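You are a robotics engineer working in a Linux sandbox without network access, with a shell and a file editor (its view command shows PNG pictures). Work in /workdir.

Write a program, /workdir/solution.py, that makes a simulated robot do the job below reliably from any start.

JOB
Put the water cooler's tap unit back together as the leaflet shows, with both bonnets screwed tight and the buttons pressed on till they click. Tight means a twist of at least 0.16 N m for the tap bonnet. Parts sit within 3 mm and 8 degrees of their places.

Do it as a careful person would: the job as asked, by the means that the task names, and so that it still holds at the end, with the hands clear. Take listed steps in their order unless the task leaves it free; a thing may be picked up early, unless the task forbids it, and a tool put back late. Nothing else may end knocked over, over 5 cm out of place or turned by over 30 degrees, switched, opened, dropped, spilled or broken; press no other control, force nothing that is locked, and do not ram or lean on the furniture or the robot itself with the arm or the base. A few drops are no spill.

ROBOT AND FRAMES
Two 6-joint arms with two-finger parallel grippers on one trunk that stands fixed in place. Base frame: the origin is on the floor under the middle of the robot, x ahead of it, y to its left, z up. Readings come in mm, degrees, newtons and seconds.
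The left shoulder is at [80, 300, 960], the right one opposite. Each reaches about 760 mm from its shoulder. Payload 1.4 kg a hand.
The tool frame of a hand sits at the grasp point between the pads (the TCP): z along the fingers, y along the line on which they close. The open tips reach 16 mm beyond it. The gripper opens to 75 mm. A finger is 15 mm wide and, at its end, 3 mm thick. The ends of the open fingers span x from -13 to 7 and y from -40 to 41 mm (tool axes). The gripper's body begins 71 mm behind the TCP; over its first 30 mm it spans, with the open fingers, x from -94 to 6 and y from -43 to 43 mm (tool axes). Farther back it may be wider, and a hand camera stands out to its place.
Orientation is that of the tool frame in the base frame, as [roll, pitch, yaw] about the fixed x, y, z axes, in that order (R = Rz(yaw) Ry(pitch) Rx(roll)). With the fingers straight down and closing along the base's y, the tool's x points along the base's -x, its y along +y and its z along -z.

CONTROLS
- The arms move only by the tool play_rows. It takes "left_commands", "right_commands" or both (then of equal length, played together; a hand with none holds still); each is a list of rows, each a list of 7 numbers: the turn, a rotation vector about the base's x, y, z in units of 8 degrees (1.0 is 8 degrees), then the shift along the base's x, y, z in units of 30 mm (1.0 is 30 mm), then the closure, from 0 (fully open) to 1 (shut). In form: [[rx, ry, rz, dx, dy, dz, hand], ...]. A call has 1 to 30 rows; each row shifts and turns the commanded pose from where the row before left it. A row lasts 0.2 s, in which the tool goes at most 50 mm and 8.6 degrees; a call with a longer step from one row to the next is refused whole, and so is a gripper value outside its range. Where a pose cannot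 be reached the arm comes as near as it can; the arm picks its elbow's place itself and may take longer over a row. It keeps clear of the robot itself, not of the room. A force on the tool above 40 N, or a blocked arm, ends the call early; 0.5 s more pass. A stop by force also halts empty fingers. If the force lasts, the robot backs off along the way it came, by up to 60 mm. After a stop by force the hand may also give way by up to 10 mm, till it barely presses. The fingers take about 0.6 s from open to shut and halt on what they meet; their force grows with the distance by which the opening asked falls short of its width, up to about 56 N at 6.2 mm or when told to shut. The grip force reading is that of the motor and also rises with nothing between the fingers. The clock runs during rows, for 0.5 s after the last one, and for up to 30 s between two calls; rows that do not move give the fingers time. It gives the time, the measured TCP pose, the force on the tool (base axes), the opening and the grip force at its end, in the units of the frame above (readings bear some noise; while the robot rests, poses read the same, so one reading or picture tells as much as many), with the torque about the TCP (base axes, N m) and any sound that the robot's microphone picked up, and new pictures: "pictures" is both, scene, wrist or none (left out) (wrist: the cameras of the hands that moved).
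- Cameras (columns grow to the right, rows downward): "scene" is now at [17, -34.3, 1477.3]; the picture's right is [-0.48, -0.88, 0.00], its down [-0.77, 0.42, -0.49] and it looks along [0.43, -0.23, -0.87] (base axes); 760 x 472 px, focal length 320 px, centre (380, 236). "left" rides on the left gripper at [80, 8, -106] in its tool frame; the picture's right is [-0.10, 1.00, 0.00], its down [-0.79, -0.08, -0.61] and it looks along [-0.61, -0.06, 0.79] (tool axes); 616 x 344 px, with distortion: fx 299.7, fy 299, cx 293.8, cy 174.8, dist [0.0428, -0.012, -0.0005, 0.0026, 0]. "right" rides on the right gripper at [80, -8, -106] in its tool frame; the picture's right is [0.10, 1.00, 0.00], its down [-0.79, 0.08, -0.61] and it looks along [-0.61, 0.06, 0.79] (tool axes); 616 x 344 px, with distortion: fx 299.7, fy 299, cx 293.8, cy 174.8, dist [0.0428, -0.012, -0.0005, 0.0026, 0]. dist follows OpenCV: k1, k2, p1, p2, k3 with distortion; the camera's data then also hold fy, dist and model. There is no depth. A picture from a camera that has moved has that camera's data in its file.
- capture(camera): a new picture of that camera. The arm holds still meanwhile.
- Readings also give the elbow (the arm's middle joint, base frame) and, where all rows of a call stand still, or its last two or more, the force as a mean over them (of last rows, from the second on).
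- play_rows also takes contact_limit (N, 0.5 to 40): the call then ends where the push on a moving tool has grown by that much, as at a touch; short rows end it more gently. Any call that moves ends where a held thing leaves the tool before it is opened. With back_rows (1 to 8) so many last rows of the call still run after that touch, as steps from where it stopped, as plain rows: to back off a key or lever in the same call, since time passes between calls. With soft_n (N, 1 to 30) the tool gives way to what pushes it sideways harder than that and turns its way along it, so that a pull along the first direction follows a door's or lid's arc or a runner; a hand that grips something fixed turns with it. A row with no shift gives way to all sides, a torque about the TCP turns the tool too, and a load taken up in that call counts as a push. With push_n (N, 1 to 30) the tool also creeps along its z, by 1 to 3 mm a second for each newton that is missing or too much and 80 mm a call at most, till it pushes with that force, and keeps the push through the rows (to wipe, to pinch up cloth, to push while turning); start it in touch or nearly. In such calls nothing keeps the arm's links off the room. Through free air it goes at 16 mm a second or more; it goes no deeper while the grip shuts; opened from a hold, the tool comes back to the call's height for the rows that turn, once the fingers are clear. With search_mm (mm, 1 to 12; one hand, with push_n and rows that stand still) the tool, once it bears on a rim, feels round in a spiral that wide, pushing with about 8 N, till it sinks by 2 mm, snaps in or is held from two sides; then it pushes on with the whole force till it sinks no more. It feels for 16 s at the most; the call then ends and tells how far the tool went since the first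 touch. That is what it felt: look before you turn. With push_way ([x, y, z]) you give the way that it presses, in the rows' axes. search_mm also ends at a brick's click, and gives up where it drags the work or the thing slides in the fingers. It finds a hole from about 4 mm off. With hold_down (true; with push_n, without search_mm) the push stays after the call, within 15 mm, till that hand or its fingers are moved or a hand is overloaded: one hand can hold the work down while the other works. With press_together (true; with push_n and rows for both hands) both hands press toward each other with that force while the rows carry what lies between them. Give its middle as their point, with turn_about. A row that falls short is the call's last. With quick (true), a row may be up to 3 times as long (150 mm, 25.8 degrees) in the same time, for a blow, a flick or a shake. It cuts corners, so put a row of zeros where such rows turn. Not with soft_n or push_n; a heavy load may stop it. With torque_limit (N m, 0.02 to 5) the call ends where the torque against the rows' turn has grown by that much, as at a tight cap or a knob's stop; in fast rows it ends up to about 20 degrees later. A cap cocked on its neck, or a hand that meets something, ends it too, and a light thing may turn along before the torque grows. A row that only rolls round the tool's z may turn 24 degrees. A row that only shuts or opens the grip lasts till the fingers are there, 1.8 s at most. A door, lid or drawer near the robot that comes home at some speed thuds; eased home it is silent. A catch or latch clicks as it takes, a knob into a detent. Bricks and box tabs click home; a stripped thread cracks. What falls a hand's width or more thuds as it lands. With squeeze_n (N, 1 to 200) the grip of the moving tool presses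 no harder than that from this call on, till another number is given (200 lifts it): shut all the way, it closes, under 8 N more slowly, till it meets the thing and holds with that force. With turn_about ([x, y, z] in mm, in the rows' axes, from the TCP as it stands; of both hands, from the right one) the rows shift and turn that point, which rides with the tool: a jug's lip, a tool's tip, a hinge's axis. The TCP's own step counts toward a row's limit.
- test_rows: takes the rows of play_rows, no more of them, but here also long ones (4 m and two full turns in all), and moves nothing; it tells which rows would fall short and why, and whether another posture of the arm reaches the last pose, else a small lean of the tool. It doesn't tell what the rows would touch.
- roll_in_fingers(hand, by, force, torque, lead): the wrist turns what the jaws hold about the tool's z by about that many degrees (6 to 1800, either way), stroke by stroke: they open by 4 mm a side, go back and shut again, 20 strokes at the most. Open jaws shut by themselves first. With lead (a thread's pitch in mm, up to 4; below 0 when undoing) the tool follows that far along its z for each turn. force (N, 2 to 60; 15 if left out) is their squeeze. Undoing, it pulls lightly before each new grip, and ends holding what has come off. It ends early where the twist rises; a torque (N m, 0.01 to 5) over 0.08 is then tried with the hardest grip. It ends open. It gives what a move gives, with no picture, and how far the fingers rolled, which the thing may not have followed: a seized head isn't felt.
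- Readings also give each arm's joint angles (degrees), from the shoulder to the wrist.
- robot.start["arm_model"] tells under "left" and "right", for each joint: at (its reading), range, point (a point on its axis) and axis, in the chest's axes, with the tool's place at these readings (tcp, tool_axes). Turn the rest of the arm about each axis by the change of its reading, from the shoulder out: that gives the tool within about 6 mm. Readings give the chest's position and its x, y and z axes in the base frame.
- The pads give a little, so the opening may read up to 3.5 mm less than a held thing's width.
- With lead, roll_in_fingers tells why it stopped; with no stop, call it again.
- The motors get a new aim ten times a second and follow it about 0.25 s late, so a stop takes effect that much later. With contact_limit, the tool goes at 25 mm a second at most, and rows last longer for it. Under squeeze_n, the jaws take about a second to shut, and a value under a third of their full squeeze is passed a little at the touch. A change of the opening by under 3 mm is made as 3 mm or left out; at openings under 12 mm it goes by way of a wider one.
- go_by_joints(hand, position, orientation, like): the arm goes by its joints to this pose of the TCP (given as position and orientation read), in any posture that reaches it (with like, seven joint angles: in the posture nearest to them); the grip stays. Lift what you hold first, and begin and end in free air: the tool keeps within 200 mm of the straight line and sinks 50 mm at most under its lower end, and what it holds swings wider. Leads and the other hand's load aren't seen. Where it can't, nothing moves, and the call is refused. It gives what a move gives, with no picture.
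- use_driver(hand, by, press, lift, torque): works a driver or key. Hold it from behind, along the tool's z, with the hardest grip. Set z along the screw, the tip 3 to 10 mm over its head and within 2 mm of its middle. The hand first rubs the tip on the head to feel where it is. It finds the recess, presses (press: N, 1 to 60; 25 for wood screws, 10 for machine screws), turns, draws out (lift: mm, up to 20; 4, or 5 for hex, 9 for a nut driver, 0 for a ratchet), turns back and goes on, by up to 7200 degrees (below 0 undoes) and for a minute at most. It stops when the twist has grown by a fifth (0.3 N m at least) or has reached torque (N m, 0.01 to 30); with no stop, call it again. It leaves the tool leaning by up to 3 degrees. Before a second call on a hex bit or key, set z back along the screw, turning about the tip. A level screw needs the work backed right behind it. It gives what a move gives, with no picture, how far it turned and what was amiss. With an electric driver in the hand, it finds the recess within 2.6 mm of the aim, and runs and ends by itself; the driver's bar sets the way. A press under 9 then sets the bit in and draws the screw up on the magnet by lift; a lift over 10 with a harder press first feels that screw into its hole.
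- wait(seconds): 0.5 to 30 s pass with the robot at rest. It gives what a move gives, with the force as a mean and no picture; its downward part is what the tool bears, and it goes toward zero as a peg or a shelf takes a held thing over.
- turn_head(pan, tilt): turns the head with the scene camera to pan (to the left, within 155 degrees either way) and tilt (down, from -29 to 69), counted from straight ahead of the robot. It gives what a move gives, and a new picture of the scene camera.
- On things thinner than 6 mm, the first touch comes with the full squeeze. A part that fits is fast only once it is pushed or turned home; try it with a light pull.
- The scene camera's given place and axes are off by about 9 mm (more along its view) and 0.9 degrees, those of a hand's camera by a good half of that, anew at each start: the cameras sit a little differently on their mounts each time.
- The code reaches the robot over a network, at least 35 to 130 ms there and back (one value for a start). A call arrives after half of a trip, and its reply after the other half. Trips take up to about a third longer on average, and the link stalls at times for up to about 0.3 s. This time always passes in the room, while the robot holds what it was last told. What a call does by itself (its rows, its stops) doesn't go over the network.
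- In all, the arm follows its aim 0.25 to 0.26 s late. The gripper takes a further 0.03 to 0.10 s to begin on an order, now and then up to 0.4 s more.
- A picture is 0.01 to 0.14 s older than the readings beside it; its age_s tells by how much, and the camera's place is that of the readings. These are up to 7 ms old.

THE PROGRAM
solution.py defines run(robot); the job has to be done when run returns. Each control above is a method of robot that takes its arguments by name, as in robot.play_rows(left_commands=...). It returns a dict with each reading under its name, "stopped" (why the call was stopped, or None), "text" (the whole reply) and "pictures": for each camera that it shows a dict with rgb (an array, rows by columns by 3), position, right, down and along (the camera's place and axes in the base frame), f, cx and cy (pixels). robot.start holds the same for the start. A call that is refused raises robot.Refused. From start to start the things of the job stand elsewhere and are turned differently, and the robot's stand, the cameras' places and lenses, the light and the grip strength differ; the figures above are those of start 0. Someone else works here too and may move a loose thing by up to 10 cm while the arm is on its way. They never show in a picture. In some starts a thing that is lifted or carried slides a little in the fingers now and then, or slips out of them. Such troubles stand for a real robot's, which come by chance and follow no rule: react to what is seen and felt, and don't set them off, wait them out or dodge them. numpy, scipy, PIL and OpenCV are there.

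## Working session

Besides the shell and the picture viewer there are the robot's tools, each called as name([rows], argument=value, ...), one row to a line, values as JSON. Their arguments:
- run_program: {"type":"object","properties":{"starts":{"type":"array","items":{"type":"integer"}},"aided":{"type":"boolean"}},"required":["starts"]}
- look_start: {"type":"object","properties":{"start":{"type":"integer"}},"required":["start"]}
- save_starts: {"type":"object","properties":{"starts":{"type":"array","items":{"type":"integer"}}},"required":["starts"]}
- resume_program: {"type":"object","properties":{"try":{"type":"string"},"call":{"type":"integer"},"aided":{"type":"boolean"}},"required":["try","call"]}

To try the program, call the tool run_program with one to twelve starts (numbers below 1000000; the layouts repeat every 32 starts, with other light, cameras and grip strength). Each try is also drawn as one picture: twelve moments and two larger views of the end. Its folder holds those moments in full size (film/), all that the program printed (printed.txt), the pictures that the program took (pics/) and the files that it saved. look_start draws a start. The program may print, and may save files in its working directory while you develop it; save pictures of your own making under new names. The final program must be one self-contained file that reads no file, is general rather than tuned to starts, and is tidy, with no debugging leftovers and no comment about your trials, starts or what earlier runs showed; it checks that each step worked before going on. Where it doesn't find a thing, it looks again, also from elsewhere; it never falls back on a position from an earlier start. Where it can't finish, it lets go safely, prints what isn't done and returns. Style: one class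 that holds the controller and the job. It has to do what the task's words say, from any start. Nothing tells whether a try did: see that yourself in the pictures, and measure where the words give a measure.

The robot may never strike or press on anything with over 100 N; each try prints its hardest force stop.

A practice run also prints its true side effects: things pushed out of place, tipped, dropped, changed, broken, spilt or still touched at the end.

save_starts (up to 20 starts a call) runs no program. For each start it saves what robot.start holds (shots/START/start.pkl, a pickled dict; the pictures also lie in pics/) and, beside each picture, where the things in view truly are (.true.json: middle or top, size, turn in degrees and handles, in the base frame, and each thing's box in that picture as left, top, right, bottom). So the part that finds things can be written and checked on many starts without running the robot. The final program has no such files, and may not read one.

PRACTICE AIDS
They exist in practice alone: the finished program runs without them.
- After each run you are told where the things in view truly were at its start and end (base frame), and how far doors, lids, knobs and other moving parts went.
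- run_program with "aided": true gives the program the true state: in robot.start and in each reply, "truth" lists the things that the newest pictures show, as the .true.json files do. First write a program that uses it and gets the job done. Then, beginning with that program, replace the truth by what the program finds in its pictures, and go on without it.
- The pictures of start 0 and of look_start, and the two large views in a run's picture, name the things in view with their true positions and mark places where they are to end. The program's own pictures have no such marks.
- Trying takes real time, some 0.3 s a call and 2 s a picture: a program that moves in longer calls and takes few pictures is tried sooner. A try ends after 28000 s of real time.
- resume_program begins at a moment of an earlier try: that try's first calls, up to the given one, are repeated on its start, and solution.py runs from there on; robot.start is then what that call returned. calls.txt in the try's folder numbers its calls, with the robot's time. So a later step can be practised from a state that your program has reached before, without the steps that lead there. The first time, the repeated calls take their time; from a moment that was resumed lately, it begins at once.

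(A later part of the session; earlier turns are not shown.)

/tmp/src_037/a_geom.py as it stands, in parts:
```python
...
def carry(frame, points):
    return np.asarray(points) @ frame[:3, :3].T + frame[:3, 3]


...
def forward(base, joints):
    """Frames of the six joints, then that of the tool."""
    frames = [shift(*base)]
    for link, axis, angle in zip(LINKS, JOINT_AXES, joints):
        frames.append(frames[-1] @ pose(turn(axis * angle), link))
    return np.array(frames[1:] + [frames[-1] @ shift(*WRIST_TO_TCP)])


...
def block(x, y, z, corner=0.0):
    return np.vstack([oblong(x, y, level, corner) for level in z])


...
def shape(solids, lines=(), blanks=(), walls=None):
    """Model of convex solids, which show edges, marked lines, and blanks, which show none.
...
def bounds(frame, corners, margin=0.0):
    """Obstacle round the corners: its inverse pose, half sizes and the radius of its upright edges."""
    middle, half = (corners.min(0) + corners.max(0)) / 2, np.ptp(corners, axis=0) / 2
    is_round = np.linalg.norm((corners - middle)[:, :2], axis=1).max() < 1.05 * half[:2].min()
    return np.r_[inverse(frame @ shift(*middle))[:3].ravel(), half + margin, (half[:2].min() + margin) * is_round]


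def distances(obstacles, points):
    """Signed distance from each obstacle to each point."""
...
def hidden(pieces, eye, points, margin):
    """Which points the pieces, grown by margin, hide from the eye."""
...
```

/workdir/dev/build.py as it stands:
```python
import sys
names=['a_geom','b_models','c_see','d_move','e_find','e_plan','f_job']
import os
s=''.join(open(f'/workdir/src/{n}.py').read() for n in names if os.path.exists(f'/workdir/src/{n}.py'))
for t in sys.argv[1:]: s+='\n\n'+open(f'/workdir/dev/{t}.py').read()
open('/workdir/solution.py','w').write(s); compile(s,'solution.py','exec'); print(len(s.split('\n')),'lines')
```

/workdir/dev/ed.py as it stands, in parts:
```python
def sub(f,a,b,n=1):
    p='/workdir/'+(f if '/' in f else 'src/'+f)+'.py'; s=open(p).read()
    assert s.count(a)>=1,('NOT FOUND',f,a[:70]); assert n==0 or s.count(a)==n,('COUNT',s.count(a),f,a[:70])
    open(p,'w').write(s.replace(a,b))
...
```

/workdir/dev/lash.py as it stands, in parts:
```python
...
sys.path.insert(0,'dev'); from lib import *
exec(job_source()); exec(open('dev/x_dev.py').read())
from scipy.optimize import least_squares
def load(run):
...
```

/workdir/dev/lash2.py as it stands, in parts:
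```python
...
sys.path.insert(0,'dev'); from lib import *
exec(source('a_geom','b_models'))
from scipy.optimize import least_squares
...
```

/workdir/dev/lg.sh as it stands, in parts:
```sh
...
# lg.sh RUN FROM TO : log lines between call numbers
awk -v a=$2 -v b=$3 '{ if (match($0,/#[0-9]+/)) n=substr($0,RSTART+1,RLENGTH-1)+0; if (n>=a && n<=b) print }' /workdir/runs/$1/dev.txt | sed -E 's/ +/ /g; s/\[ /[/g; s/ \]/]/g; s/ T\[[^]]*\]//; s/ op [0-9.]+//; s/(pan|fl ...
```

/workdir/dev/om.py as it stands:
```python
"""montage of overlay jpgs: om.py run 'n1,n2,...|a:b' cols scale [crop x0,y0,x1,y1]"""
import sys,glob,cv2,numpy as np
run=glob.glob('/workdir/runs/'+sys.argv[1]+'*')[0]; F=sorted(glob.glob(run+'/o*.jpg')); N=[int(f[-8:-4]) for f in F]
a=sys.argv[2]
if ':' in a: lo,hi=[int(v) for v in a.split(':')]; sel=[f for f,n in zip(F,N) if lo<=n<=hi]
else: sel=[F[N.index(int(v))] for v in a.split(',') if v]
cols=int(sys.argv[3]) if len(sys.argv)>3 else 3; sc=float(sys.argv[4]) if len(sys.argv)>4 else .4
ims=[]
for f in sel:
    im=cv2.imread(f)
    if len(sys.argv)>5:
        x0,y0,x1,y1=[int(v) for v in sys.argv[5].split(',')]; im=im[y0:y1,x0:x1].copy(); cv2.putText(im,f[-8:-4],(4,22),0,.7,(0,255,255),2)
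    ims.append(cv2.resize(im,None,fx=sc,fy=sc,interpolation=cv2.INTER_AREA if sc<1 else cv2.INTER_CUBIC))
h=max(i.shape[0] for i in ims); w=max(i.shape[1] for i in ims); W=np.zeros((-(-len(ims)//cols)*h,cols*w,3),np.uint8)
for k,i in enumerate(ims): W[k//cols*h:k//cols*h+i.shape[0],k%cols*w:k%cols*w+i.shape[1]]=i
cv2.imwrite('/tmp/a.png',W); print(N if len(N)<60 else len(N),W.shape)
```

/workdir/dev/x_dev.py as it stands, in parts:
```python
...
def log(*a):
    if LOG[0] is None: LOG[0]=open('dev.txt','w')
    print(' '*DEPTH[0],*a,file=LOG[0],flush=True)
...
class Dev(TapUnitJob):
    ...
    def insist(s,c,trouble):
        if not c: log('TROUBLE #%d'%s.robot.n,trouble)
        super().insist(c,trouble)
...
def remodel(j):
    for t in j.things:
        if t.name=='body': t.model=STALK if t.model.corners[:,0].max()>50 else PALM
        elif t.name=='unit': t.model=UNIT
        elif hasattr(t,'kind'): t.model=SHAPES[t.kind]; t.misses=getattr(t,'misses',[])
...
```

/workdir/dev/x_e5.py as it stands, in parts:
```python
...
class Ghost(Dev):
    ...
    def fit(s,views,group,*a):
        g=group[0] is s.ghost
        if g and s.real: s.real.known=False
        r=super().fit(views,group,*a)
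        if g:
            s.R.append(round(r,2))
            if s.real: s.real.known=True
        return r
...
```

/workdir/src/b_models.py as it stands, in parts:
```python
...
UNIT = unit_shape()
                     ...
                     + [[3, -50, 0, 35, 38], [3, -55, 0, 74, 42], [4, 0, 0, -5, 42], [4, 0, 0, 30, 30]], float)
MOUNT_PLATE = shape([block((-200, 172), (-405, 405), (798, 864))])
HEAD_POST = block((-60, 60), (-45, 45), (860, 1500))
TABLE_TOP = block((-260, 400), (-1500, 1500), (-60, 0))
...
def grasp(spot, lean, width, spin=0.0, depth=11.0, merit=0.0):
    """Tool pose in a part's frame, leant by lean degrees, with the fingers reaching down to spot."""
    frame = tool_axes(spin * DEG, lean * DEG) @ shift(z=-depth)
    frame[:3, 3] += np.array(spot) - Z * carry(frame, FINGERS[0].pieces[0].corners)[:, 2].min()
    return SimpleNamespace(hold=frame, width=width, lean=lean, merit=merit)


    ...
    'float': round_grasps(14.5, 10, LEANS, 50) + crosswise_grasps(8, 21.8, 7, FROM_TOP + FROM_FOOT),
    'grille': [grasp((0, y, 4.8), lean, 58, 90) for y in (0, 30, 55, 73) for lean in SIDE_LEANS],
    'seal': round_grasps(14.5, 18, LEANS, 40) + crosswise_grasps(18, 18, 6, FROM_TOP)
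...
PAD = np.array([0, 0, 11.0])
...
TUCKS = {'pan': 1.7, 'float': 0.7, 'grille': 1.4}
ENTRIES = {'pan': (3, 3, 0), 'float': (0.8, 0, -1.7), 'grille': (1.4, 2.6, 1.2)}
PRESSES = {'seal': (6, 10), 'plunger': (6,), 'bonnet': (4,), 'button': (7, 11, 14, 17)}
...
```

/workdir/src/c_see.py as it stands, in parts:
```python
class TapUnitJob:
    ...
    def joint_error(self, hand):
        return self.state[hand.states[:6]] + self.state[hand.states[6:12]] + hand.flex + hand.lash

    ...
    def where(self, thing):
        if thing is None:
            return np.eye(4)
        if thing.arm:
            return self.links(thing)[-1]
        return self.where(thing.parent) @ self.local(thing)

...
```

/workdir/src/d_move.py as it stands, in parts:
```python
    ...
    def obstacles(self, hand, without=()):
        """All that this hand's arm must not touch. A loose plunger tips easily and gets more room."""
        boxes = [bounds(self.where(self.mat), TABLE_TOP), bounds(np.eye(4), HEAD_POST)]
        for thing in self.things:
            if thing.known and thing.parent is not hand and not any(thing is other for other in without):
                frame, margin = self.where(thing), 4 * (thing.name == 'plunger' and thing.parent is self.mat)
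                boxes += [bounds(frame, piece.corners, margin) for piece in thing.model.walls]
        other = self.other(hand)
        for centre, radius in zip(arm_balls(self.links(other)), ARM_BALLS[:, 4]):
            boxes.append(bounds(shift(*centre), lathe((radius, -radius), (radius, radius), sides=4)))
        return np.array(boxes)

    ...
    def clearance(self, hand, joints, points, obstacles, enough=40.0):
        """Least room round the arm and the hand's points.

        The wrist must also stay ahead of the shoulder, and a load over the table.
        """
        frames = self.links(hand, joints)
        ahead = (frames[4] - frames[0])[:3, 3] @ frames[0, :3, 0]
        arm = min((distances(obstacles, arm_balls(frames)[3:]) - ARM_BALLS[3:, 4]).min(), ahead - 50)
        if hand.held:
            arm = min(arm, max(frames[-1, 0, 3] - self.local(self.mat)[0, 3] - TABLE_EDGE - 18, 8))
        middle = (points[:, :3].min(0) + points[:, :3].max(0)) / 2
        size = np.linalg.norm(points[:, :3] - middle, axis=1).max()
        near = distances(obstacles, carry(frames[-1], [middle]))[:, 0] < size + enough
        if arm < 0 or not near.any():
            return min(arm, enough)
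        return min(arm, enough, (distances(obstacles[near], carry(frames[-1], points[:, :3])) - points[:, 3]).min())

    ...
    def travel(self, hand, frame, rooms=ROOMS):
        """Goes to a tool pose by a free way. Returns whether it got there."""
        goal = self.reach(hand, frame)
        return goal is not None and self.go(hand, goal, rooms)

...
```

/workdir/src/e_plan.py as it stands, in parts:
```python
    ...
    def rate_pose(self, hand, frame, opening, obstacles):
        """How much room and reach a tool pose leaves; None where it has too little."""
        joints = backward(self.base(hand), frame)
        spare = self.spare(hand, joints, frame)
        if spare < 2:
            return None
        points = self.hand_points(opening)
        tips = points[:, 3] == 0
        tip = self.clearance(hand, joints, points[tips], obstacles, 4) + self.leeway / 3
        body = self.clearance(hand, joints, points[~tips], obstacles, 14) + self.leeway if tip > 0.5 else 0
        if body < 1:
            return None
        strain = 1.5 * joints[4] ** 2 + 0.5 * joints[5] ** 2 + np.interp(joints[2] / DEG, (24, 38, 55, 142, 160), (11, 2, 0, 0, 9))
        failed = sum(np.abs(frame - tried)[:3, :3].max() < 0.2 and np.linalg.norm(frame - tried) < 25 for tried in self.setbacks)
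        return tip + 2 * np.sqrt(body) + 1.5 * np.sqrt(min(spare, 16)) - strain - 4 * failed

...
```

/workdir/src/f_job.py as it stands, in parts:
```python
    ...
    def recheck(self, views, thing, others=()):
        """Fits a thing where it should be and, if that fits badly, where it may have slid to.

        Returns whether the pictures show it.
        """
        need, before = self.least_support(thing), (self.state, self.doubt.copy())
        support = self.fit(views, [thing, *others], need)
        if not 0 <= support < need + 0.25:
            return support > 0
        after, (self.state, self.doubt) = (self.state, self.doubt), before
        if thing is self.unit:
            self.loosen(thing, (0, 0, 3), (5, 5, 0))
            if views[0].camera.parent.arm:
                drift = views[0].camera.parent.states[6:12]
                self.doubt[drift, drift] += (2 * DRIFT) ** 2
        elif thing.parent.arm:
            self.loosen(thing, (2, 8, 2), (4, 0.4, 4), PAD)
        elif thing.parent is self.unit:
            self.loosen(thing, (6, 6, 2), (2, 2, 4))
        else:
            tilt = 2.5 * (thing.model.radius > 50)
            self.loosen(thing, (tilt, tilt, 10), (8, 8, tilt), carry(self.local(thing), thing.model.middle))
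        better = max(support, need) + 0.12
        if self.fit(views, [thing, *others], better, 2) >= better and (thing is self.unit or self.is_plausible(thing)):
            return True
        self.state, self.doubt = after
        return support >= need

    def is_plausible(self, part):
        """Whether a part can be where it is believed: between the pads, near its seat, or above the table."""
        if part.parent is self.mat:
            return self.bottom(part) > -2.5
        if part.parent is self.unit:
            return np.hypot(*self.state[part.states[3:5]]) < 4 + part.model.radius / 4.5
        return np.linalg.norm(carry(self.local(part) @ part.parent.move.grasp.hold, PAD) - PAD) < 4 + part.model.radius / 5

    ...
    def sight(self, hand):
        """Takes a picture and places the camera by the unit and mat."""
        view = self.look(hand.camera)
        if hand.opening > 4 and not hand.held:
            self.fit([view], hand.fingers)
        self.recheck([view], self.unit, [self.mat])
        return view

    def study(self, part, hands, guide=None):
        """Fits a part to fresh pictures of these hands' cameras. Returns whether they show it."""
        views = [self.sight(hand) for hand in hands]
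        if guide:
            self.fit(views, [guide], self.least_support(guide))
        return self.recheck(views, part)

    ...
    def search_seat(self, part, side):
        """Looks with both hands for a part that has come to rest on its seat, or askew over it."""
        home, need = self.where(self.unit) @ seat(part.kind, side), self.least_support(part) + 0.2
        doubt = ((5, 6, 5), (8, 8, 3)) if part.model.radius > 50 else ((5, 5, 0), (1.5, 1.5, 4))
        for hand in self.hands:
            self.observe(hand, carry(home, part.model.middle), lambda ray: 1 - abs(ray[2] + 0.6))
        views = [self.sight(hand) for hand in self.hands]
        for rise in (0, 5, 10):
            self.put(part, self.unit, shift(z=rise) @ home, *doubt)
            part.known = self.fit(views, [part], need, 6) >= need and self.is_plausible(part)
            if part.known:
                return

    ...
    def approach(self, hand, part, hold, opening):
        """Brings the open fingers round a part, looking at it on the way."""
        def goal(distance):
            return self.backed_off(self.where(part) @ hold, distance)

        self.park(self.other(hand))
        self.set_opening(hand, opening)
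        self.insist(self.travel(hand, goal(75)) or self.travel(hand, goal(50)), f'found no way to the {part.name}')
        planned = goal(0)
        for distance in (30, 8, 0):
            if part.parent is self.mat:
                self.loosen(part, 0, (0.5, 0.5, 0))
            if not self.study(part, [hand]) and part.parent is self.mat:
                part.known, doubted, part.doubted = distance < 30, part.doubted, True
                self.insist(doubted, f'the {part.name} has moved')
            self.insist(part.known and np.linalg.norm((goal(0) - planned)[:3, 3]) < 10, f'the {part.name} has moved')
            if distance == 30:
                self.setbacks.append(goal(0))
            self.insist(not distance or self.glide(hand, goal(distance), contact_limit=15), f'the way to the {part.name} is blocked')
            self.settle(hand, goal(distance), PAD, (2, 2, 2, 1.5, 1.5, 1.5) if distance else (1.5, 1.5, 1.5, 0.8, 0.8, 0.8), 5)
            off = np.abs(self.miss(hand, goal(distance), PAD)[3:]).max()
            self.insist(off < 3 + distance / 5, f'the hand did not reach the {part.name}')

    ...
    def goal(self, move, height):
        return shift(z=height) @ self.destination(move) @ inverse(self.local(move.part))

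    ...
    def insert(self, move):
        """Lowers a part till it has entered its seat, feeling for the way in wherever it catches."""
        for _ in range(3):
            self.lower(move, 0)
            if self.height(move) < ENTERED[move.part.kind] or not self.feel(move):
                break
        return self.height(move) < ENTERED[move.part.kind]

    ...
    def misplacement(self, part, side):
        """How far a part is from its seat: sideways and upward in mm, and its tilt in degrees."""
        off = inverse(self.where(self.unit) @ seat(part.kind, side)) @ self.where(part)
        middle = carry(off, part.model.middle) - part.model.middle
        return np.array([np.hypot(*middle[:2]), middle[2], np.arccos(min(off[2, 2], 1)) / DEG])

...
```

```bash
cd /workdir && python3 - <<'EOF'
import pickle,numpy as np
L=pickle.load(open('runs/040_start22/log.pkl','rb'))
for n,k,a,r in L:
    if 178<=n<=190 and k=='play_rows':
        print(n,np.round(np.sum(a.get('right_commands',[[0]*7]),0)*[8,8,8,30,30,30,0],1),r.get('right_position'),r.get('right_orientation'),r.get('right_joint angles'),r['right_force'],[l[:150] for l in r['text'].split('\n') if 'reach' in l or 'stopp' in l or 'short' in l])
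EOF
sed -n '/PLAN grille/,/INSTALLED grille/p' runs/040_start21/dev.txt | sed -E 's/ +/ /g; s/\[ /[/g; s/ \]/]/g; s/ T\[[^]]*\]//; s/ op [0-9.]+//; s/(pan|float|grille|seal|plunger|spring|bonnet|button)@/@/' | cut -c1-150 | head -64
```

```text
178 [ -40.1   45.    -5.5 -134.7  -58.6 -246.6    0. ] [205.8, 53.3, 846.1] [-175.8, -21.8, 169.3] [54.3, 45.3, 0.0, 79.3, 68.9, 72.2, 62.0] [0.2, -0.6, 0.3] []
180 [  1.   -0.5  -0.1  -5.8   4.2 -43.5   0. ] [198.0, 56.3, 801.9] [-176.4, -21.6, 169.2] [55.3, 48.6, 0.0, 84.2, 59.7, 71.9, 63.4] [0.9, 0.4, 0.3] []
181 [ 0.3 -1.2  0.9  5.   0.1  6.9  0. ] [199.4, 55.1, 803.8] [-176.2, -21.4, 169.8] [55.3, 48.6, 0.0, 83.6, 60.6, 72.3, 62.7] [-0.8, -0.3, 0.3] []
183 [ -0.3   1.3  -0.8  -8.3   0.3 -27.6   0. ] [194.5, 57.4, 782.0] [-176.7, -22.0, 169.8] [55.7, 50.9, 0.0, 85.2, 56.4, 71.5, 63.3] [0.4, 1.0, 0.2] []
185 [-0.3 -0.1 -0.4  2.3 -0.1 -7.7  0. ] [194.6, 57.4, 777.2] [-176.4, -22.1, 169.2] [55.7, 51.6, 0.0, 85.2, 55.9, 71.4, 63.7] [-0.5, -1.8, 2.2] []
186 [ 1.  -0.5  0.2  0.1  0.2  3.   0. ] [196.1, 58.8, 777.1] [-177.0, -21.9, 169.4] [55.6, 51.5, 0.0, 85.3, 55.3, 71.3, 63.6] [2.1, 1.2, 0.8] []
187 [-0.5  0.6  1.  -0.6 -2.3 -5.   0. ] [196.3, 59.6, 776.5] [-177.5, -22.3, 169.9] [55.5, 51.7, 0.0, 85.3, 55.1, 70.9, 63.0] [0.0, -0.2, 3.0] []
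188 [-0.4 -0.6 -1.4  1.4 -0.3  3.6  0. ] [196.4, 60.1, 776.7] [-177.2, -22.3, 169.2] [55.5, 51.6, 0.0, 85.4, 55.0, 70.9, 63.8] [0.7, 1.1, 2.1] []
189 [-0.3 -0.   0.4 -0.4 -2.1 -0.9  0. ] [196.6, 59.8, 776.4] [-177.2, -22.2, 169.2] [55.4, 51.6, 0.0, 85.4, 55.0, 70.9, 63.7] [0.9, 1.0, 2.0] []
190 [ 2.1 -0.7 -0.  13.1  5.7 54.6  0. ] [203.7, 58.0, 818.8] [-177.0, -22.3, 169.2] [54.5, 47.7, 0.0, 81.9, 63.0, 71.2, 62.6] [-0.3, 0.6, -0.5] []
 PLAN grille 0 right grasp 30 lean -20 rating 16.7 to [-1.2 0. 38.8] [-0.3 -0. 1.] 1s
 > take #202
 #205 R un99 gr99 @mat [-158.4 -105.7 10.1] ax[0. 0.] y-0.0 d[-1.3 -1.1 -0.4] t0
 #207 R un99 gr99 @mat [-158.3 -106.6 10.1] ax[0. 0.] y0.0 d[-1.2 -2. -0.4] t0
 #209 R un99 gr99 @mat [-158.3 -106.8 10.2] ax[0. 0.] y0.0 d[-1.3 -2.2 -0.3] t0
 settle 1 [-0. 0.1 0.5 0.3 -0. 0.6] 
 #214 R un99 gr99 @right [-160.1 -99.7 53.9] ax[0.4 -1.] y-0.2 d[-1. -1.1 0.4] t1
 > mate #214
 #218 R un53 un66 gr97 @right [-5.6 -0.4 64.4] ax[-16.2 -2.] y178.1 d[0.6 -0.6 0.7] t17
 #223 L un82 gr78 R un63 un68 gr97 @right [2.5 0. 53.7] ax[-17.7 -1.9] y178.6 d[0.6 -0.1 0.] t18
 settle 2 [0.5 -0.9 -0.1 0.3 0.9 0.5] 
 #227 L un80 gr80 R un70 un63 gr98 @right [1.3 0.9 50.9] ax[-16.9 -2.2] y178.8 d[0.5 -0.3 0.2] t17
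 settle 2 [0.5 -0.9 -0.1 0. 0.8 -0.6] 
 #231 L un81 gr79 R un58 un65 gr97 @right [1.9 0.9 52.4] ax[-16.8 -2.2] y178.9 d[1.1 -0.2 0.7] t17
 settle 1 [0.4 -0.9 -0.1 -0.6 0.5 -0.7] 
 #234 L un80 gr78 R un69 un72 gr97 @right [2.4 1.3 53.] ax[-16.9 -2.3] y178.8 d[0.5 0.1 0.3] t17
 settle 1 [0.4 -0.9 -0.1 -0.5 0.4 -0.7] 
 #237 L un80 gr79 R un69 un72 gr96 @right [2.4 1.3 53.] ax[-16.9 -2.3] y178.8 d[0.6 0.2 0.3] t17
 settle 1 [0.5 -0.9 -0.1 -0.6 0.5 -0.7] 
 > slot_in #238
 nudge #239 [0.5 -0.8 -0.2 -1.3 0.4 -0.5] h 5.7 F[0. -0.5 -0.6]
 nudge #240 [0.3 0.1 0.5 -2.9 0.3 -1.3] h 2.5 F[0.4 -1.6 0.3]
 nudge #241 [0.4 0.1 0.3 -2.7 0.5 -2.3] h 2.5 F[0.9 0.4 -0.9]
 nudge #242 [0.1 0.3 -0.3 -2.7 -0.7 -2.6] h 1.8 F[-0.6 0.4 -0.1]
 nudge #243 [0.4 -0.1 0.1 -2.9 0.1 -2.] h 2.2 F[0. 0.4 -0.3]
 nudge #244 [0.4 0.2 0.1 -3.4 0.6 -1.9] h 1.1 F[1.3 -0.2 -0.5]
 nudge #245 [0.4 0.3 -0.2 -3.3 -0.6 -1.9] h 2.1 F[0. 0.5 -0.3]
 settle 1 [0.2 0.2 0.2 -3.3 -0.9 -1.6] FAIL
 nudge #247 [-0.6 0.3 -0.1 -3.2 -0.5 -1.6] h 1.8 F[0.5 1.7 -0.2]
 settle 1 [-0.4 -0. -0.1 -3.3 -0.1 -2.7] FAIL
 nudge #249 [-0.4 -0. -0.1 -3.5 -0.5 -3.] h 3.2 F[0.7 0.2 -2.1]
 settle 1 [-0.3 0.2 -0.1 -3.7 -0.3 -2.3] FAIL
 > tuck #251
 #253 L un80 gr89 R un69 un73 gr97 @right [4.4 -2.1 41.9] ax[-17.6 0.] y179.5 d[0.6 -0.1 0.2] t18
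 settle 2 [0. -0.5 0.1 -4.3 0.8 -0.5] FAIL
 #257 L un76 gr89 R un64 un73 gr99 @right [3.2 -2.6 42.5] ax[-17.2 0.2] y-180.0 d[1.3 -0.6 -0.2] t18
 NOTHOME grille behind [5.2 5.] above [3.5 4.2] @unit [-0.8 -0.1 12.2] ax[0. 0.] y0.0 d[0.7 0.9 0.2] t0
 #260 L un80 gr86 R un61 un65 gr99 @right [2. -2.6 47.5] ax[-16.4 0.2] y-179.8 d[1.3 -0.5 -0.1] t17
 settle 4 [-0.4 -0.8 -0.1 -0.7 0.3 -0.4] 
 #266 L un80 gr77 R un66 un71 gr97 @right [2.8 1.2 54.3] ax[-17.1 -3.2] y178.6 d[0.9 -0.1 -0.4] t18
 settle 2 [-0.5 -0.9 -0.1 -0.1 0.4 -0.4] 
 #270 L un80 gr77 R un64 un69 gr96 @right [1.8 1.1 53.8] ax[-16.8 -3.2] y178.5 d[1. -0.2 0.1] t17
 settle 1 [-0.5 -1.1 -0.2 0.7 0.5 -0.5] 
 #273 L un78 gr81 R un64 un74 gr97 @right [1.5 1. 53.8] ax[-16.7 -3.1] y178.5 d[0.6 -0.2 0.] t17
 settle 1 [-0.5 -1. -0.1 0.2 0.5 -0.6] 
 #276 L un78 gr78 R un63 un68 gr96 @right [1.9 1.1 53.9] ax[-16.8 -3.1] y178.4 d[1.1 -0.2 0.2] t17
 settle 4 [-0.5 -0.7 -0. 0.3 0.4 0.7] 
 > slot_in #280
 nudge #281 [-0.5 -0.2 -0. -2. 0.4 -0.6] h 4.4 F[-1. 0.4 0.4]
 nudge #282 [-0.5 -0.2 -0. -2.4 0.4 -2.3] h 2.5 F[-1.6 0.5 0.2]
 nudge #283 [-0.5 0.2 0.1 -2.9 0.3 -1.6] h 1.8 F[-0.3 0.2 -2.3]
 nudge #284 [-0.1 0.2 0. -2.9 -1.1 -1.2] h 1.4 F[0.4 1.9 -0.9]
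 settle 1 [-0.1 0.2 0.1 -3. -1.1 -1.5] FAIL
 nudge #286 [-1.1 0.2 0. -3.1 -1. -1.5] h 1.7 F[0.3 1. -0.7]
 settle 1 [-0.7 -0. -0.3 -3. -0. -2.7] FAIL
 nudge #288 [-0.4 -0.3 0.2 -3. -0.5 -2.7] h 2.9 F[0.5 0.8 -1.4]
 settle 1 [-0.3 -0.1 -0.1 -3.1 -0.4 -2.7] FAIL
 > tuck #290
 #292 L un80 gr91 R un67 un72 gr99 @right [4.7 -2.7 42.1] ax[-17.4 0.3] y179.3 d[0.8 -0.7 0.4] t18
 settle 2 [0.2 -2.2 0.1 0.4 0.7 -1.5] FAIL
 #296 L un79 gr89 R un67 un75 gr98 @right [-2. -3.2 42.4] ax[-15.5 0.5] y-179.9 d[1.3 -0.2 -0.3] t16
 NOTHOME grille behind [-0.2 -0.4] above [3.8 5.3] @unit [-0.8 -0.1 12.2] ax[0. 0.] y0.0 d[0.8 0.9 0.2] t0
 #299 L un77 gr85 R un60 un70 gr98 @right [-1.1 -2.9 49.2] ax[-14.9 0.5] y-179.8 d[1.3 0.1 -0.5] t15
 settle 2 [-0.3 -1. -0. -0.3 0.5 -0.2] 
```

```bash
cd /workdir && rm -f /tmp/a.png; python3 dev/om.py 040_start21 236,237,252,253,295,296 2 0.8
```

```text
349 (1650, 1972, 3)
```

View /tmp/a.png

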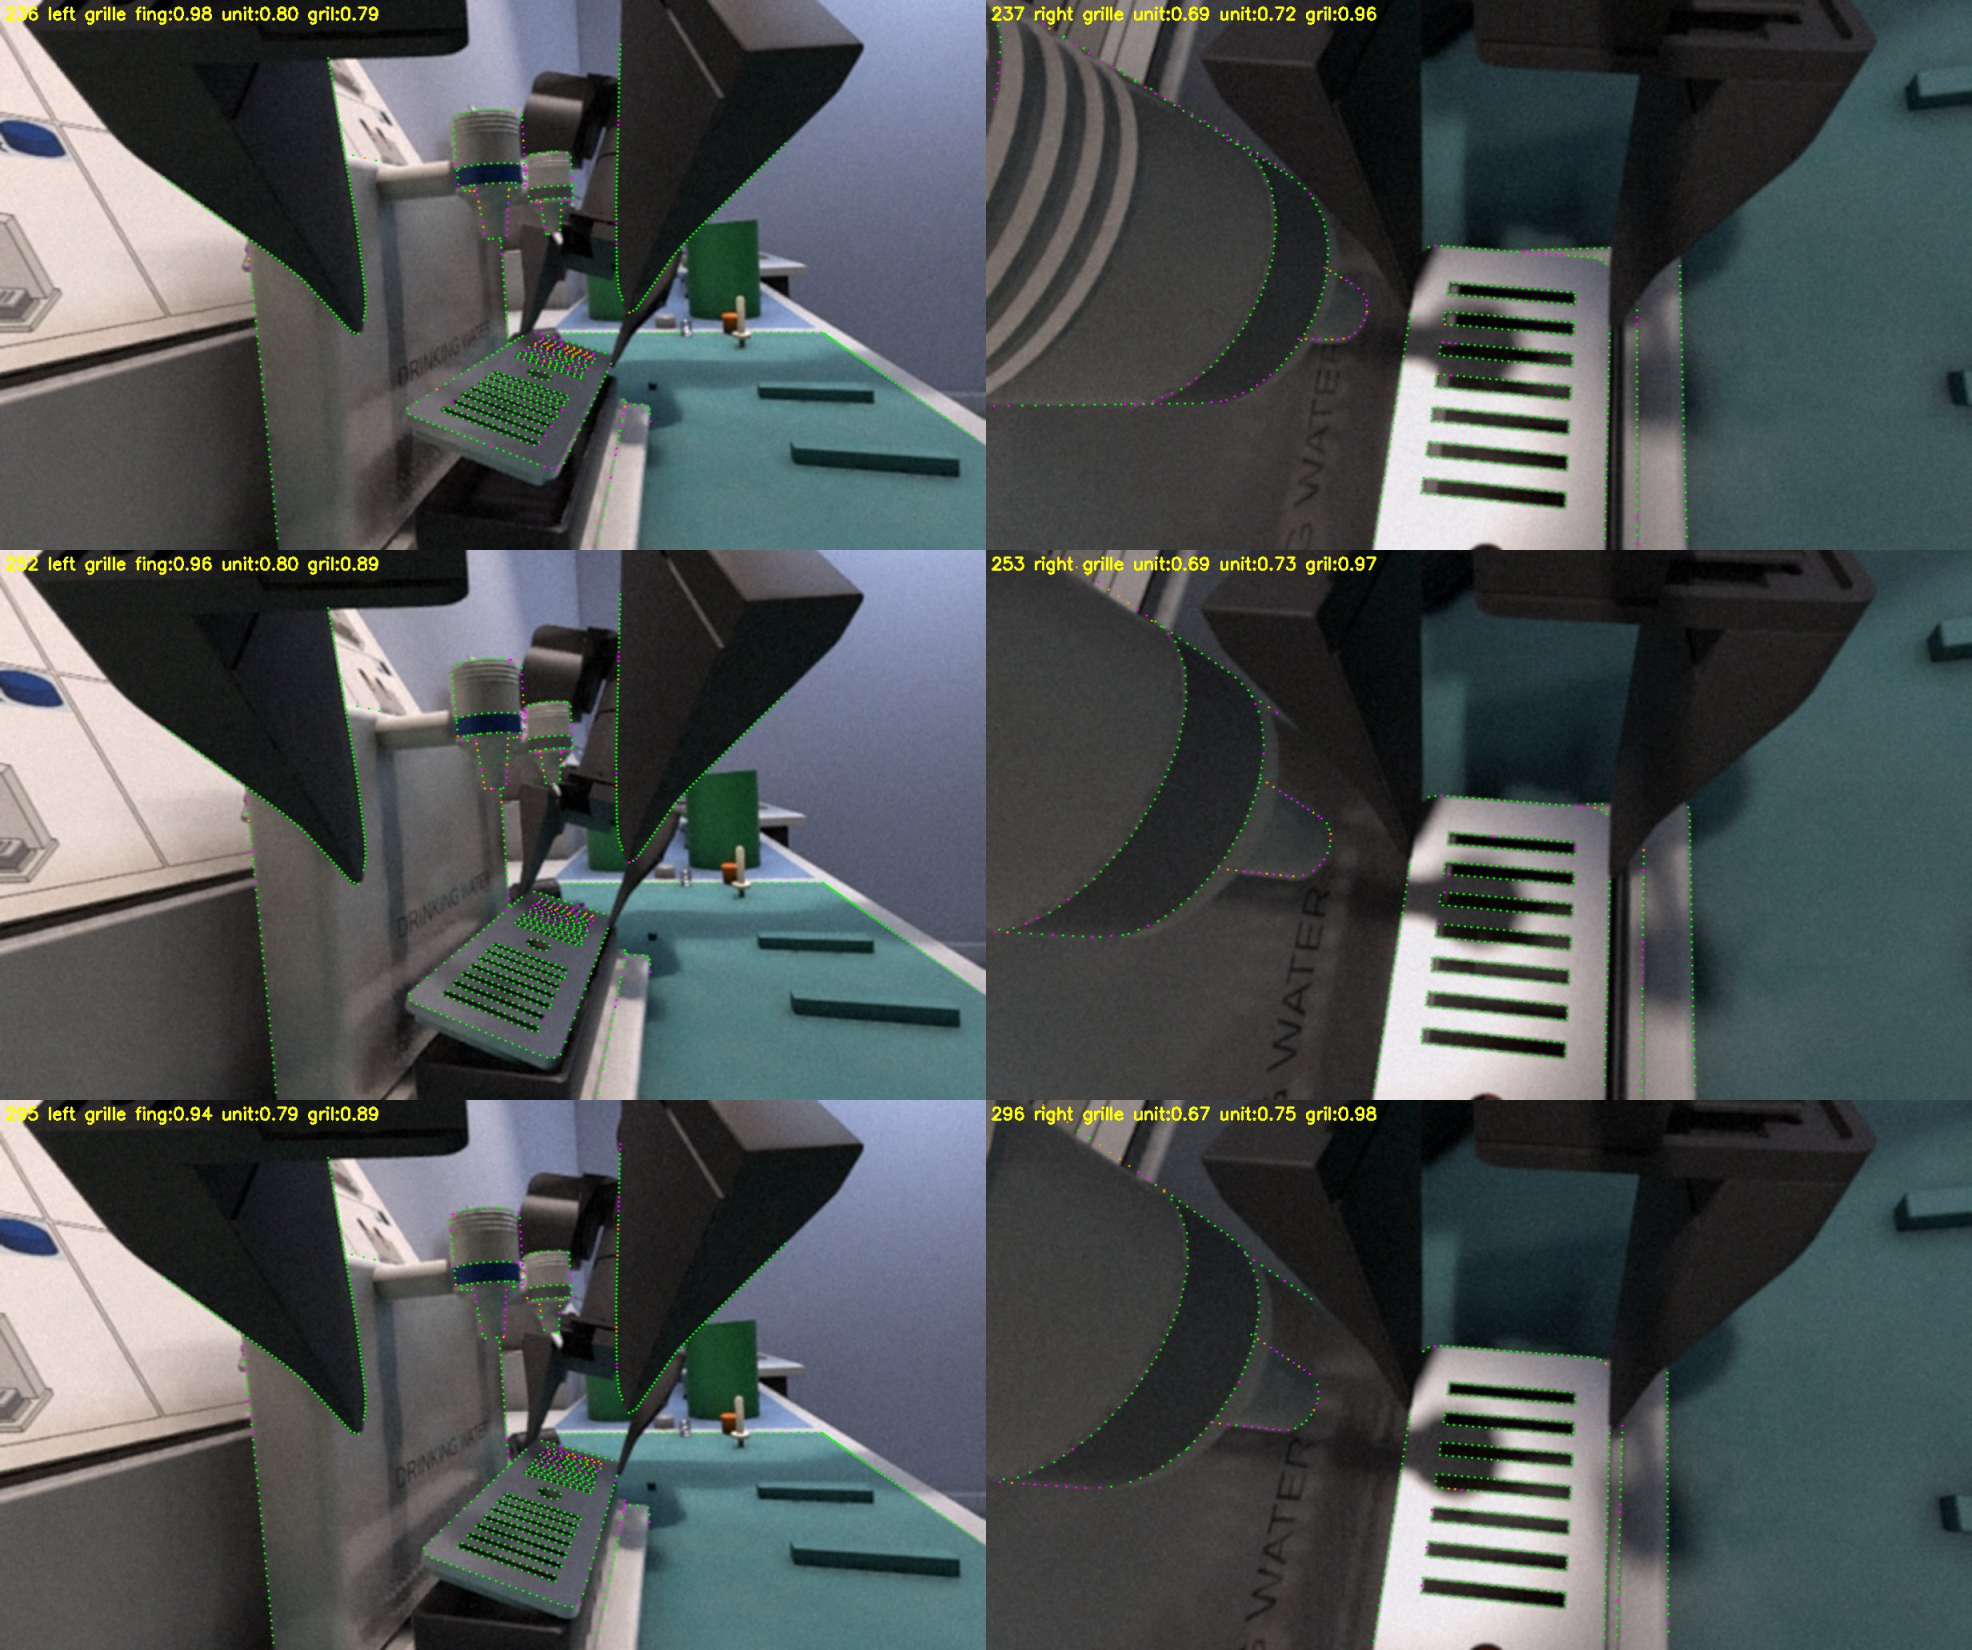

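```bash
cd /workdir && for d in runs/03[2-8]* runs/040*; do grep -E "PLAN grille 0|HOME grille|grille (did|sits|fell)" $d/dev.txt | sed -E 's/ +/ /g; s/pan@unit.*//; s/PLAN grille 0 /|/; s/ rating [0-9.]+ to \[[^]]*\]//; s/ [0-9]+s$//; s/grille behind//; s/\[ /[/g' | tr -d '\n' | sed "s/^/$(basename $d)/" | cut -c1-330; echo; done | grep -v '^$'
```

```text
032_start68 |right grasp 30 lean -20 [-0.3 0. 1. ] |right grasp 30 lean -20 [-0.3 0. 1. ] HOME  [0.7 -0.2] above [2.9 2.6] 
032_start69 |right grasp 28 lean -45 [-0.2 0. 1. ] HOME  [0.7 1. ] above [3.8 3.2] 
032_start74 |right grasp 21 lean -20 [-0.4 0. 0.9] |right grasp 21 lean -20 [-0.4 -0. 0.9] |left grasp 29 lean -35 [-0.3 0. 1. ] HOME  [0.7 0.9] above [1.9 0.7] 
033_start69 |right grasp 28 lean -45 [-0.2 -0. 1. ] HOME  [0.4 0.1] above [1.5 2. ] 
033_start71 |right grasp 29 lean -35 [-0.3 -0. 1. ] |right grasp 30 lean -20 [-0.3 0. 1. ] |right grasp 30 lean -20 [-0.3 -0. 1. ] NOTHOME  [2.1 0.5] above [2.1 1.8]  NOTHOME  [-0.5 -0.4] above [4.6 3.9]  HOME  [-0.1 0. ] above [3.5 2.9] 
033_start77 |left grasp 21 lean -20 [-0.4 -0. 0.9] NOTHOME  [1.2 -0.3] above [4.8 3.4]  NOTHOME  [0.3 0.1] above [4.8 3.5]  NOTHOME  [1.8 0.8] above [3.9 3.1]  NOTHOME  [2.4 1.7] above [1.5 1.2]  TROUBLE #449 the grille did not go home |left grasp 30 lean -20 [-0.3 0. 1. ] NOTHOME  [1.3 3.7] above [3.7 -0.8]  NOTHOME  [0.2 1. ] 
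033_start89 |right grasp 30 lean -20 [-0.3 0. 1. ] |right grasp 21 lean -20 [-0.3 -0. 1. ] |left grasp 30 lean -20 [-0.3 -0. 1. ] NOTHOME  [1.4 2.1] above [2.9 3.5]  NOTHOME  [1.2 1.6] above [3.1 3.1]  NOTHOME  [2.1 2.6] above [1.7 1.8]  NOTHOME  [1.5 1.5] above [2.7 4. ]  TROUBLE #369 the grille did not go home |left grasp 30 l
033_start92 |left grasp 29 lean -35 [-0.3 0. 1. ] HOME  [0.6 0.4] above [2.9 3. ] 
034_start102 |left grasp 30 lean -20 [-0.3 -0. 1. ] HOME  [-0.5 -0.2] above [2.5 3.9] 
034_start105 |right grasp 30 lean -20 [-0.3 -0. 1. ] |right grasp 30 lean -20 [-0.3 0. 1. ] HOME  [2.4 1.1] above [1.1 1. ] 
034_start107 |right grasp 30 lean -20 [-0.3 0. 1. ] |right grasp 30 lean -20 [-0.3 -0. 1. ] NOTHOME  [-1.6 -1.1] above [4.7 3.5]  HOME  [1.3 0.7] above [1.9 1.7] 
034_start97 |left grasp 30 lean -20 [-0.3 -0. 1. ] NOTHOME  [5.2 5.4] above [4.2 4.5]  NOTHOME  [5.1 5.4] above [4.1 5.6]  HOME  [-1.1 -0.4] above [3.8 2.7] 
034_start99 |right grasp 30 lean -20 [-0.3 0. 1. ] HOME  [1.9 0.8] above [1.4 1.3] 
038_start12 |right grasp 29 lean -35 [-0.3 0. 1. ] NOTHOME  [1.5 1.2] above [4.3 3.3]  HOME  [1.3 1. ] above [3.9 3.4] 
038_start14 |right grasp 30 lean -20 [-0.3 0. 1. ] HOME  [2.2 1.3] above [1.4 0.9] 
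038_start16 |right grasp 30 lean -20 [-0.3 -0. 1. ] HOME  [1.3 0.3] above [2.7 3.1] 
038_start20 |left grasp 30 lean -20 [-0.3 0. 1. ] HOME  [0.4 1.1] above [1.9 1.5] 
040_start19 |right grasp 29 lean -35 [-0.3 0. 1. ] |right grasp 29 lean -35 [-0.3 0. 1. ] |right grasp 29 lean -35 [-0.3 0. 1. ] |right grasp 29 lean -35 [-0.3 0. 1. ] |right grasp 29 lean -35 [-0.3 0. 1. ] |right grasp 29 lean -35 [-0.3 0. 1. ] |right grasp 29 lean -35 [-0.3 0. 1. ] |right grasp 29 lean -35 [-0.3 0. 1. ] |right
040_start21 |right grasp 30 lean -20 [-0.3 -0. 1. ] NOTHOME  [5.2 5. ] above [3.5 4.2]  NOTHOME  [-0.2 -0.4] above [3.8 5.3]  NOTHOME  [6.1 5.5] above [2. 3.3]  NOTHOME  [-0.9 -1.2] above [3.9 4.3]  TROUBLE #372 the grille did not go home |right grasp 30 lean -20 [-0.3 0. 1. ] HOME  [0.6 -0.3] above [1.4 4. ] 
040_start22 |right grasp 30 lean -20 [-0.3 0. 1. ] NOTHOME  [-2.2 -2. ] above [4.7 4.5]  NOTHOME  [-0.2 -0.9] above [4.3 4.2]  HOME  [1.3 0.9] above [2.5 1.9] grep: runs/035_start99/dev.txt: No such file or directory
grep: runs/036_start99/dev.txt: No such file or directory
grep: runs/037_start99/dev.txt: No such file or directory
```

```bash
cd /workdir && cat > /tmp/e4.py <<'EOF'
import sys; sys.path.insert(0,'dev')
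from ed import *
sub('b_models',"MOUNT_PLATE = shape([block((-200, 172), (-405, 405), (798, 864))])","MOUNT_PLATE = shape([block((-200, 161), (-403, 403), (800, 864))])\nPLATE_ROOM = bounds(np.eye(4), block((-200, 172), (-405, 405), (798, 864)))")
sub('d_move',"boxes = [bounds(self.where(self.mat), TABLE_TOP), bounds(np.eye(4), HEAD_POST)]","boxes = [bounds(self.where(self.mat), TABLE_TOP), bounds(np.eye(4), HEAD_POST), PLATE_ROOM]")
sub('d_move','''        The wrist must also stay ahead of the shoulder, and a load over the table.
''','''        The wrist must also stay ahead of the shoulder, a load over the table, and the hand off the robot's
        plate by the readings too, since the robot goes by those.
''')
sub('d_move','''        middle = (points[:, :3].min(0)''','''        if frames[-1, 0, 3] < 330:
            read = forward(hand.shoulder, joints - self.joint_error(hand))[-1]
            arm = min(arm, distances(PLATE_ROOM[None], carry(read, points[:, :3])).min() + 2)
        middle = (points[:, :3].min(0)''')
sub('e_plan','''        return tip + 2 * np.sqrt(body) + 1.5 * np.sqrt(min(spare, 16)) - strain - 4 * failed''','''        blind = hidden(MOUNT_PLATE.walls, carry(frame, hand.mount[:3, 3]), carry(frame, [PAD]), 3)[0]
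        return tip + 2 * np.sqrt(body) + 1.5 * np.sqrt(min(spare, 16)) - strain - 4 * (failed + blind)''')
sub('f_job','''        Returns whether the pictures show it.
''','''        Returns whether the pictures show it, or None where it is out of their sight.
''')
sub('f_job','''            return support > 0
        after''','''            return True if support > 0 else None
        after''')
sub('f_job',"        return support >= need\n\n    def is_plausible","        return bool(support >= need)\n\n    def is_plausible")
sub('f_job','''        self.insist(self.travel(hand, goal(75)) or self.travel(hand, goal(50)), f'found no way to the {part.name}')
        planned = goal(0)
''','''        planned = goal(0)
        self.setbacks.append(planned)
        self.insist(self.travel(hand, goal(75)) or self.travel(hand, goal(50)), f'found no way to the {part.name}')
''')
sub('f_job',"if not self.study(part, [hand]) and part.parent is self.mat:","if self.study(part, [hand]) is False and part.parent is self.mat:")
sub('f_job','''            if distance == 30:
                self.setbacks.append(goal(0))
''','')
sub('f_job',"part.known = self.fit(views, [part], need, 6) >= need and self.is_plausible(part)\n","fits = self.fit(views, [part], need, 6) >= need\n            part.known = fits and self.is_plausible(part) and self.misplacement(part, side)[1] > -3.5\n")
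sub('b_models',"grasp((0, y, 4.8), lean, 58, 90)","grasp((0, y, 5.9), lean, 58, 90)")
sub('b_models',"'grille': (1.4, 2.6, 1.2)}","'grille': (0.9, 2.6, 1.2)}")
sub('dev/x_dev',"        elif t.name=='unit': t.model=UNIT","        elif t.name=='plate': t.model=MOUNT_PLATE\n        elif t.name=='unit': t.model=UNIT")
EOF
python3 /tmp/e4.py; grep -n "obstacles(self.hands\[0\]" src/*.py; grep -n "def approach" -A24 src/f_job.py; cat dev/layouts.py
```

```text
src/e_plan.py:173:        frame, things, options = self.where(part), self.obstacles(self.hands[0], [part])[1:], []
195:    def approach(self, hand, part, hold, opening):
196-        """Brings the open fingers round a part, looking at it on the way."""
197-        def goal(distance):
198-            return self.backed_off(self.where(part) @ hold, distance)
199-
200-        self.park(self.other(hand))
201-        self.set_opening(hand, opening)
202-        planned = goal(0)
203-        self.setbacks.append(planned)
204-        self.insist(self.travel(hand, goal(75)) or self.travel(hand, goal(50)), f'found no way to the {part.name}')
205-        for distance in (30, 8, 0):
206-            if part.parent is self.mat:
207-                self.loosen(part, 0, (0.5, 0.5, 0))
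208-            if self.study(part, [hand]) is False and part.parent is self.mat:
209-                part.known, doubted, part.doubted = distance < 30, part.doubted, True
210-                self.insist(doubted, f'the {part.name} has moved')
211-            self.insist(part.known and np.linalg.norm((goal(0) - planned)[:3, 3]) < 10, f'the {part.name} has moved')
212-            self.insist(not distance or self.glide(hand, goal(distance), contact_limit=15), f'the way to the {part.name} is blocked')
213-            self.settle(hand, goal(distance), PAD, (2, 2, 2, 1.5, 1.5, 1.5) if distance else (1.5, 1.5, 1.5, 0.8, 0.8, 0.8), 5)
214-            off = np.abs(self.miss(hand, goal(distance), PAD)[3:]).max()
215-            self.insist(off < 3 + distance / 5, f'the hand did not reach the {part.name}')
216-
217-    def shut(self, hand, part, grasp):
218-        self.set_opening(hand, 0, squeeze_n=SQUEEZE[part.kind])
219-        if not self.grips(hand, grasp.width) or SQUEEZE[part.kind] < 200:
"""offline planning over all layouts: layouts.py [list]"""
import sys,re
sys.path.insert(0,'/workdir/dev'); from lib import *
exec(job_source())
def log(*a): pass
def layout(n,seed=None):
    st=pickle.load(open('/workdir/shots/%d/start.pkl'%n,'rb'))
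    class R: start=st; Refused=Exception
    j=Dev(Wrap(R))
    blk=open('/workdir/all_starts.txt').read().split('== ')[n+1].split('\n')[1:]; T=[]
    for l in blk:
        if '[' not in l: continue
        name=l[:l.index('[')].strip(); v=[float(x) for x in re.findall(r'-?\d+\.?\d*',l[l.index('['):])]
        if name in NAMES: T.append(dict(name=name,centre=v[:3],yaw=v[6],tilt=v[7],foot_top_z=v[8:10]))
    U=[t for t in T if t['name']=='cooler tap unit']; g=[t for t in T if t['name']=='drip grille']
    O=truth_frame(U[0]) if U else shift(g[0]['centre'][0]+158.5,g[0]['centre'][1]+105,740)
    j.put(j.mat,None,O,0,0); j.put(j.unit,j.mat,O,0,0)
    for t in T:
        k=NAMES[t['name']]
        if k=='unit': continue
        p=[p for p in j.parts if p.name.split()[0]==k and not p.known][0]; j.put(p,j.mat,truth_frame(t),0,0)
    for h in j.hands:
        if seed is not None:
            e=np.random.default_rng(seed*7+h.side+1).normal(size=6)*JOINT_ERROR; f=forward(h.shoulder,TRUED_POSTURE)
            j.state[h.states[:6]]=e; j.state[h.states[12:]]=-joint_twists(f,f[-1,:3,3])[3:]@e
        j.note_posture(h,forward(h.shoulder,np.array([40*h.side,3,88,72,0,0])*DEG)[-1],75)
    return j
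def simulate(j,show=True):
    out=[]
    for name,side in STEPS:
        parts=[p for p in j.parts if p.name==name and p.known and p.parent is j.mat]
        if not parts: out.append(name[:4]+':absent'); continue
        tag=''
        for k in range(4):
            try: m=TapUnitJob.plan(j,parts,side)
            except RuntimeError: out.append('%s:NONE%s'%(name[:4],[j.local(p)[:2,3].round().tolist() for p in parts])); m=None; break
            if j.leeway: tag+='L'
            if m.rating<12: tag+='(%.0f)'%m.rating
            if m.pull is not None:
                tag+='G%s'%m.pull[:2].round().tolist(); j.put(m.part,j.mat,shift(*m.pull)@j.where(m.part),0,0); m.part.drags+=1; continue
            if m.side is not None: break
            tag+='D'; j.put(m.part,j.mat,j.where(j.mat)@m.target,0,0)
        if tag: out.append(name[:4]+':'+tag)
        j.put(m.part if m else parts[0],j.unit,j.where(j.unit)@seat(parts[0].kind,side),0,0)
        if name=='bonnet' and m:
            try: r=TapUnitJob.plan_strokes(j,m.part); (r[2]-r[3])/DEG<59 and out.append('stroke%.0f'%((r[2]-r[3])/DEG))
            except RuntimeError: out.append('stroke:NONE')
    return out
if __name__=='__main__':
    for n in map(int,sys.argv[1].split(',')):
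        t=time.process_time(); j=layout(n,n+int(sys.argv[2]) if len(sys.argv)>2 else None); print(n,j.where(j.mat)[:2,3].round(),*simulate(j),'%.0fs'%(time.process_time()-t),flush=True)
```

```bash
cd /workdir && export OMP_NUM_THREADS=1 OPENBLAS_NUM_THREADS=1; nproc; python3 dev/build.py x_dev x_e1; time (for s in 0 100; do for g in 5,7,10,13 17,19,22,26 28,12,20,27 9,11,4,21; do python3 dev/layouts.py $g $s & done; wait; done | sort -n)
```

```text
1
2353 lines
4 [594. -20.] blue:L(6)G[-65.0, 38.0] grey:(12) 17s
4 [594. -20.] bonn:D blue:NONE[[158.0, 237.0]] grey:(12) 21s
5 [394. -20.] 16s
5 [394. -20.] gril:(11) 15s
7 [394. -20.] pan:NONE[[-186.0, 84.0]] pan:G[0.0, 40.0]G[-0.0, -40.0] bonn:D 35s
7 [394. -20.] pan:NONE[[-186.0, 84.0]] pan:G[0.0, 40.0]G[-0.0, -40.0] gril:(11) bonn:D 43s
9 [494. -70.] bonn:D 15s
9 [494. -70.] bonn:D 17s
10 [394. -20.] gril:L bonn:D grey:absent 18s
10 [394. -20.] pan:D gril:L(6) bonn:D grey:absent 24s
11 [494. -70.] bonn:(11) bonn:D 18s
11 [494. -70.] bonn:D bonn:D 16s
12 [444. -20.] bonn:D 17s
12 [444. -20.] bonn:D 19s
13 [394.  30.] pan:D gril:(9) bonn:D 20s
13 [394.  30.] pan:D gril:D bonn:D 22s
17 [394. -20.] pan:D bonn:D 29s
17 [394. -20.] pan:D gril:(6) bonn:D 36s
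19 [394. -20.] 15s
19 [394. -20.] gril:(11) 17s
20 [444.  80.] gril:D 15s
20 [444.  80.] gril:D 20s
21 [ 544. -120.] bonn:D 11s
21 [ 544. -120.] bonn:D 13s
22 [394. -20.] floa:D 29s
22 [394. -20.] floa:D gril:D(12) 37s
26 [394. -20.] pan:D bonn:D 18s
26 [394. -20.] pan:D gril:(10) bonn:D 20s
27 [444.  30.] bonn:D bonn:D 20s
27 [444.  30.] gril:(11) bonn:D bonn:D 16s
28 [394.  30.] gril:D bonn:D 22s
28 [394.  30.] gril:D bonn:D 25s
real	5m48.245s
user	11m20.349s
sys	0m0.508s
```

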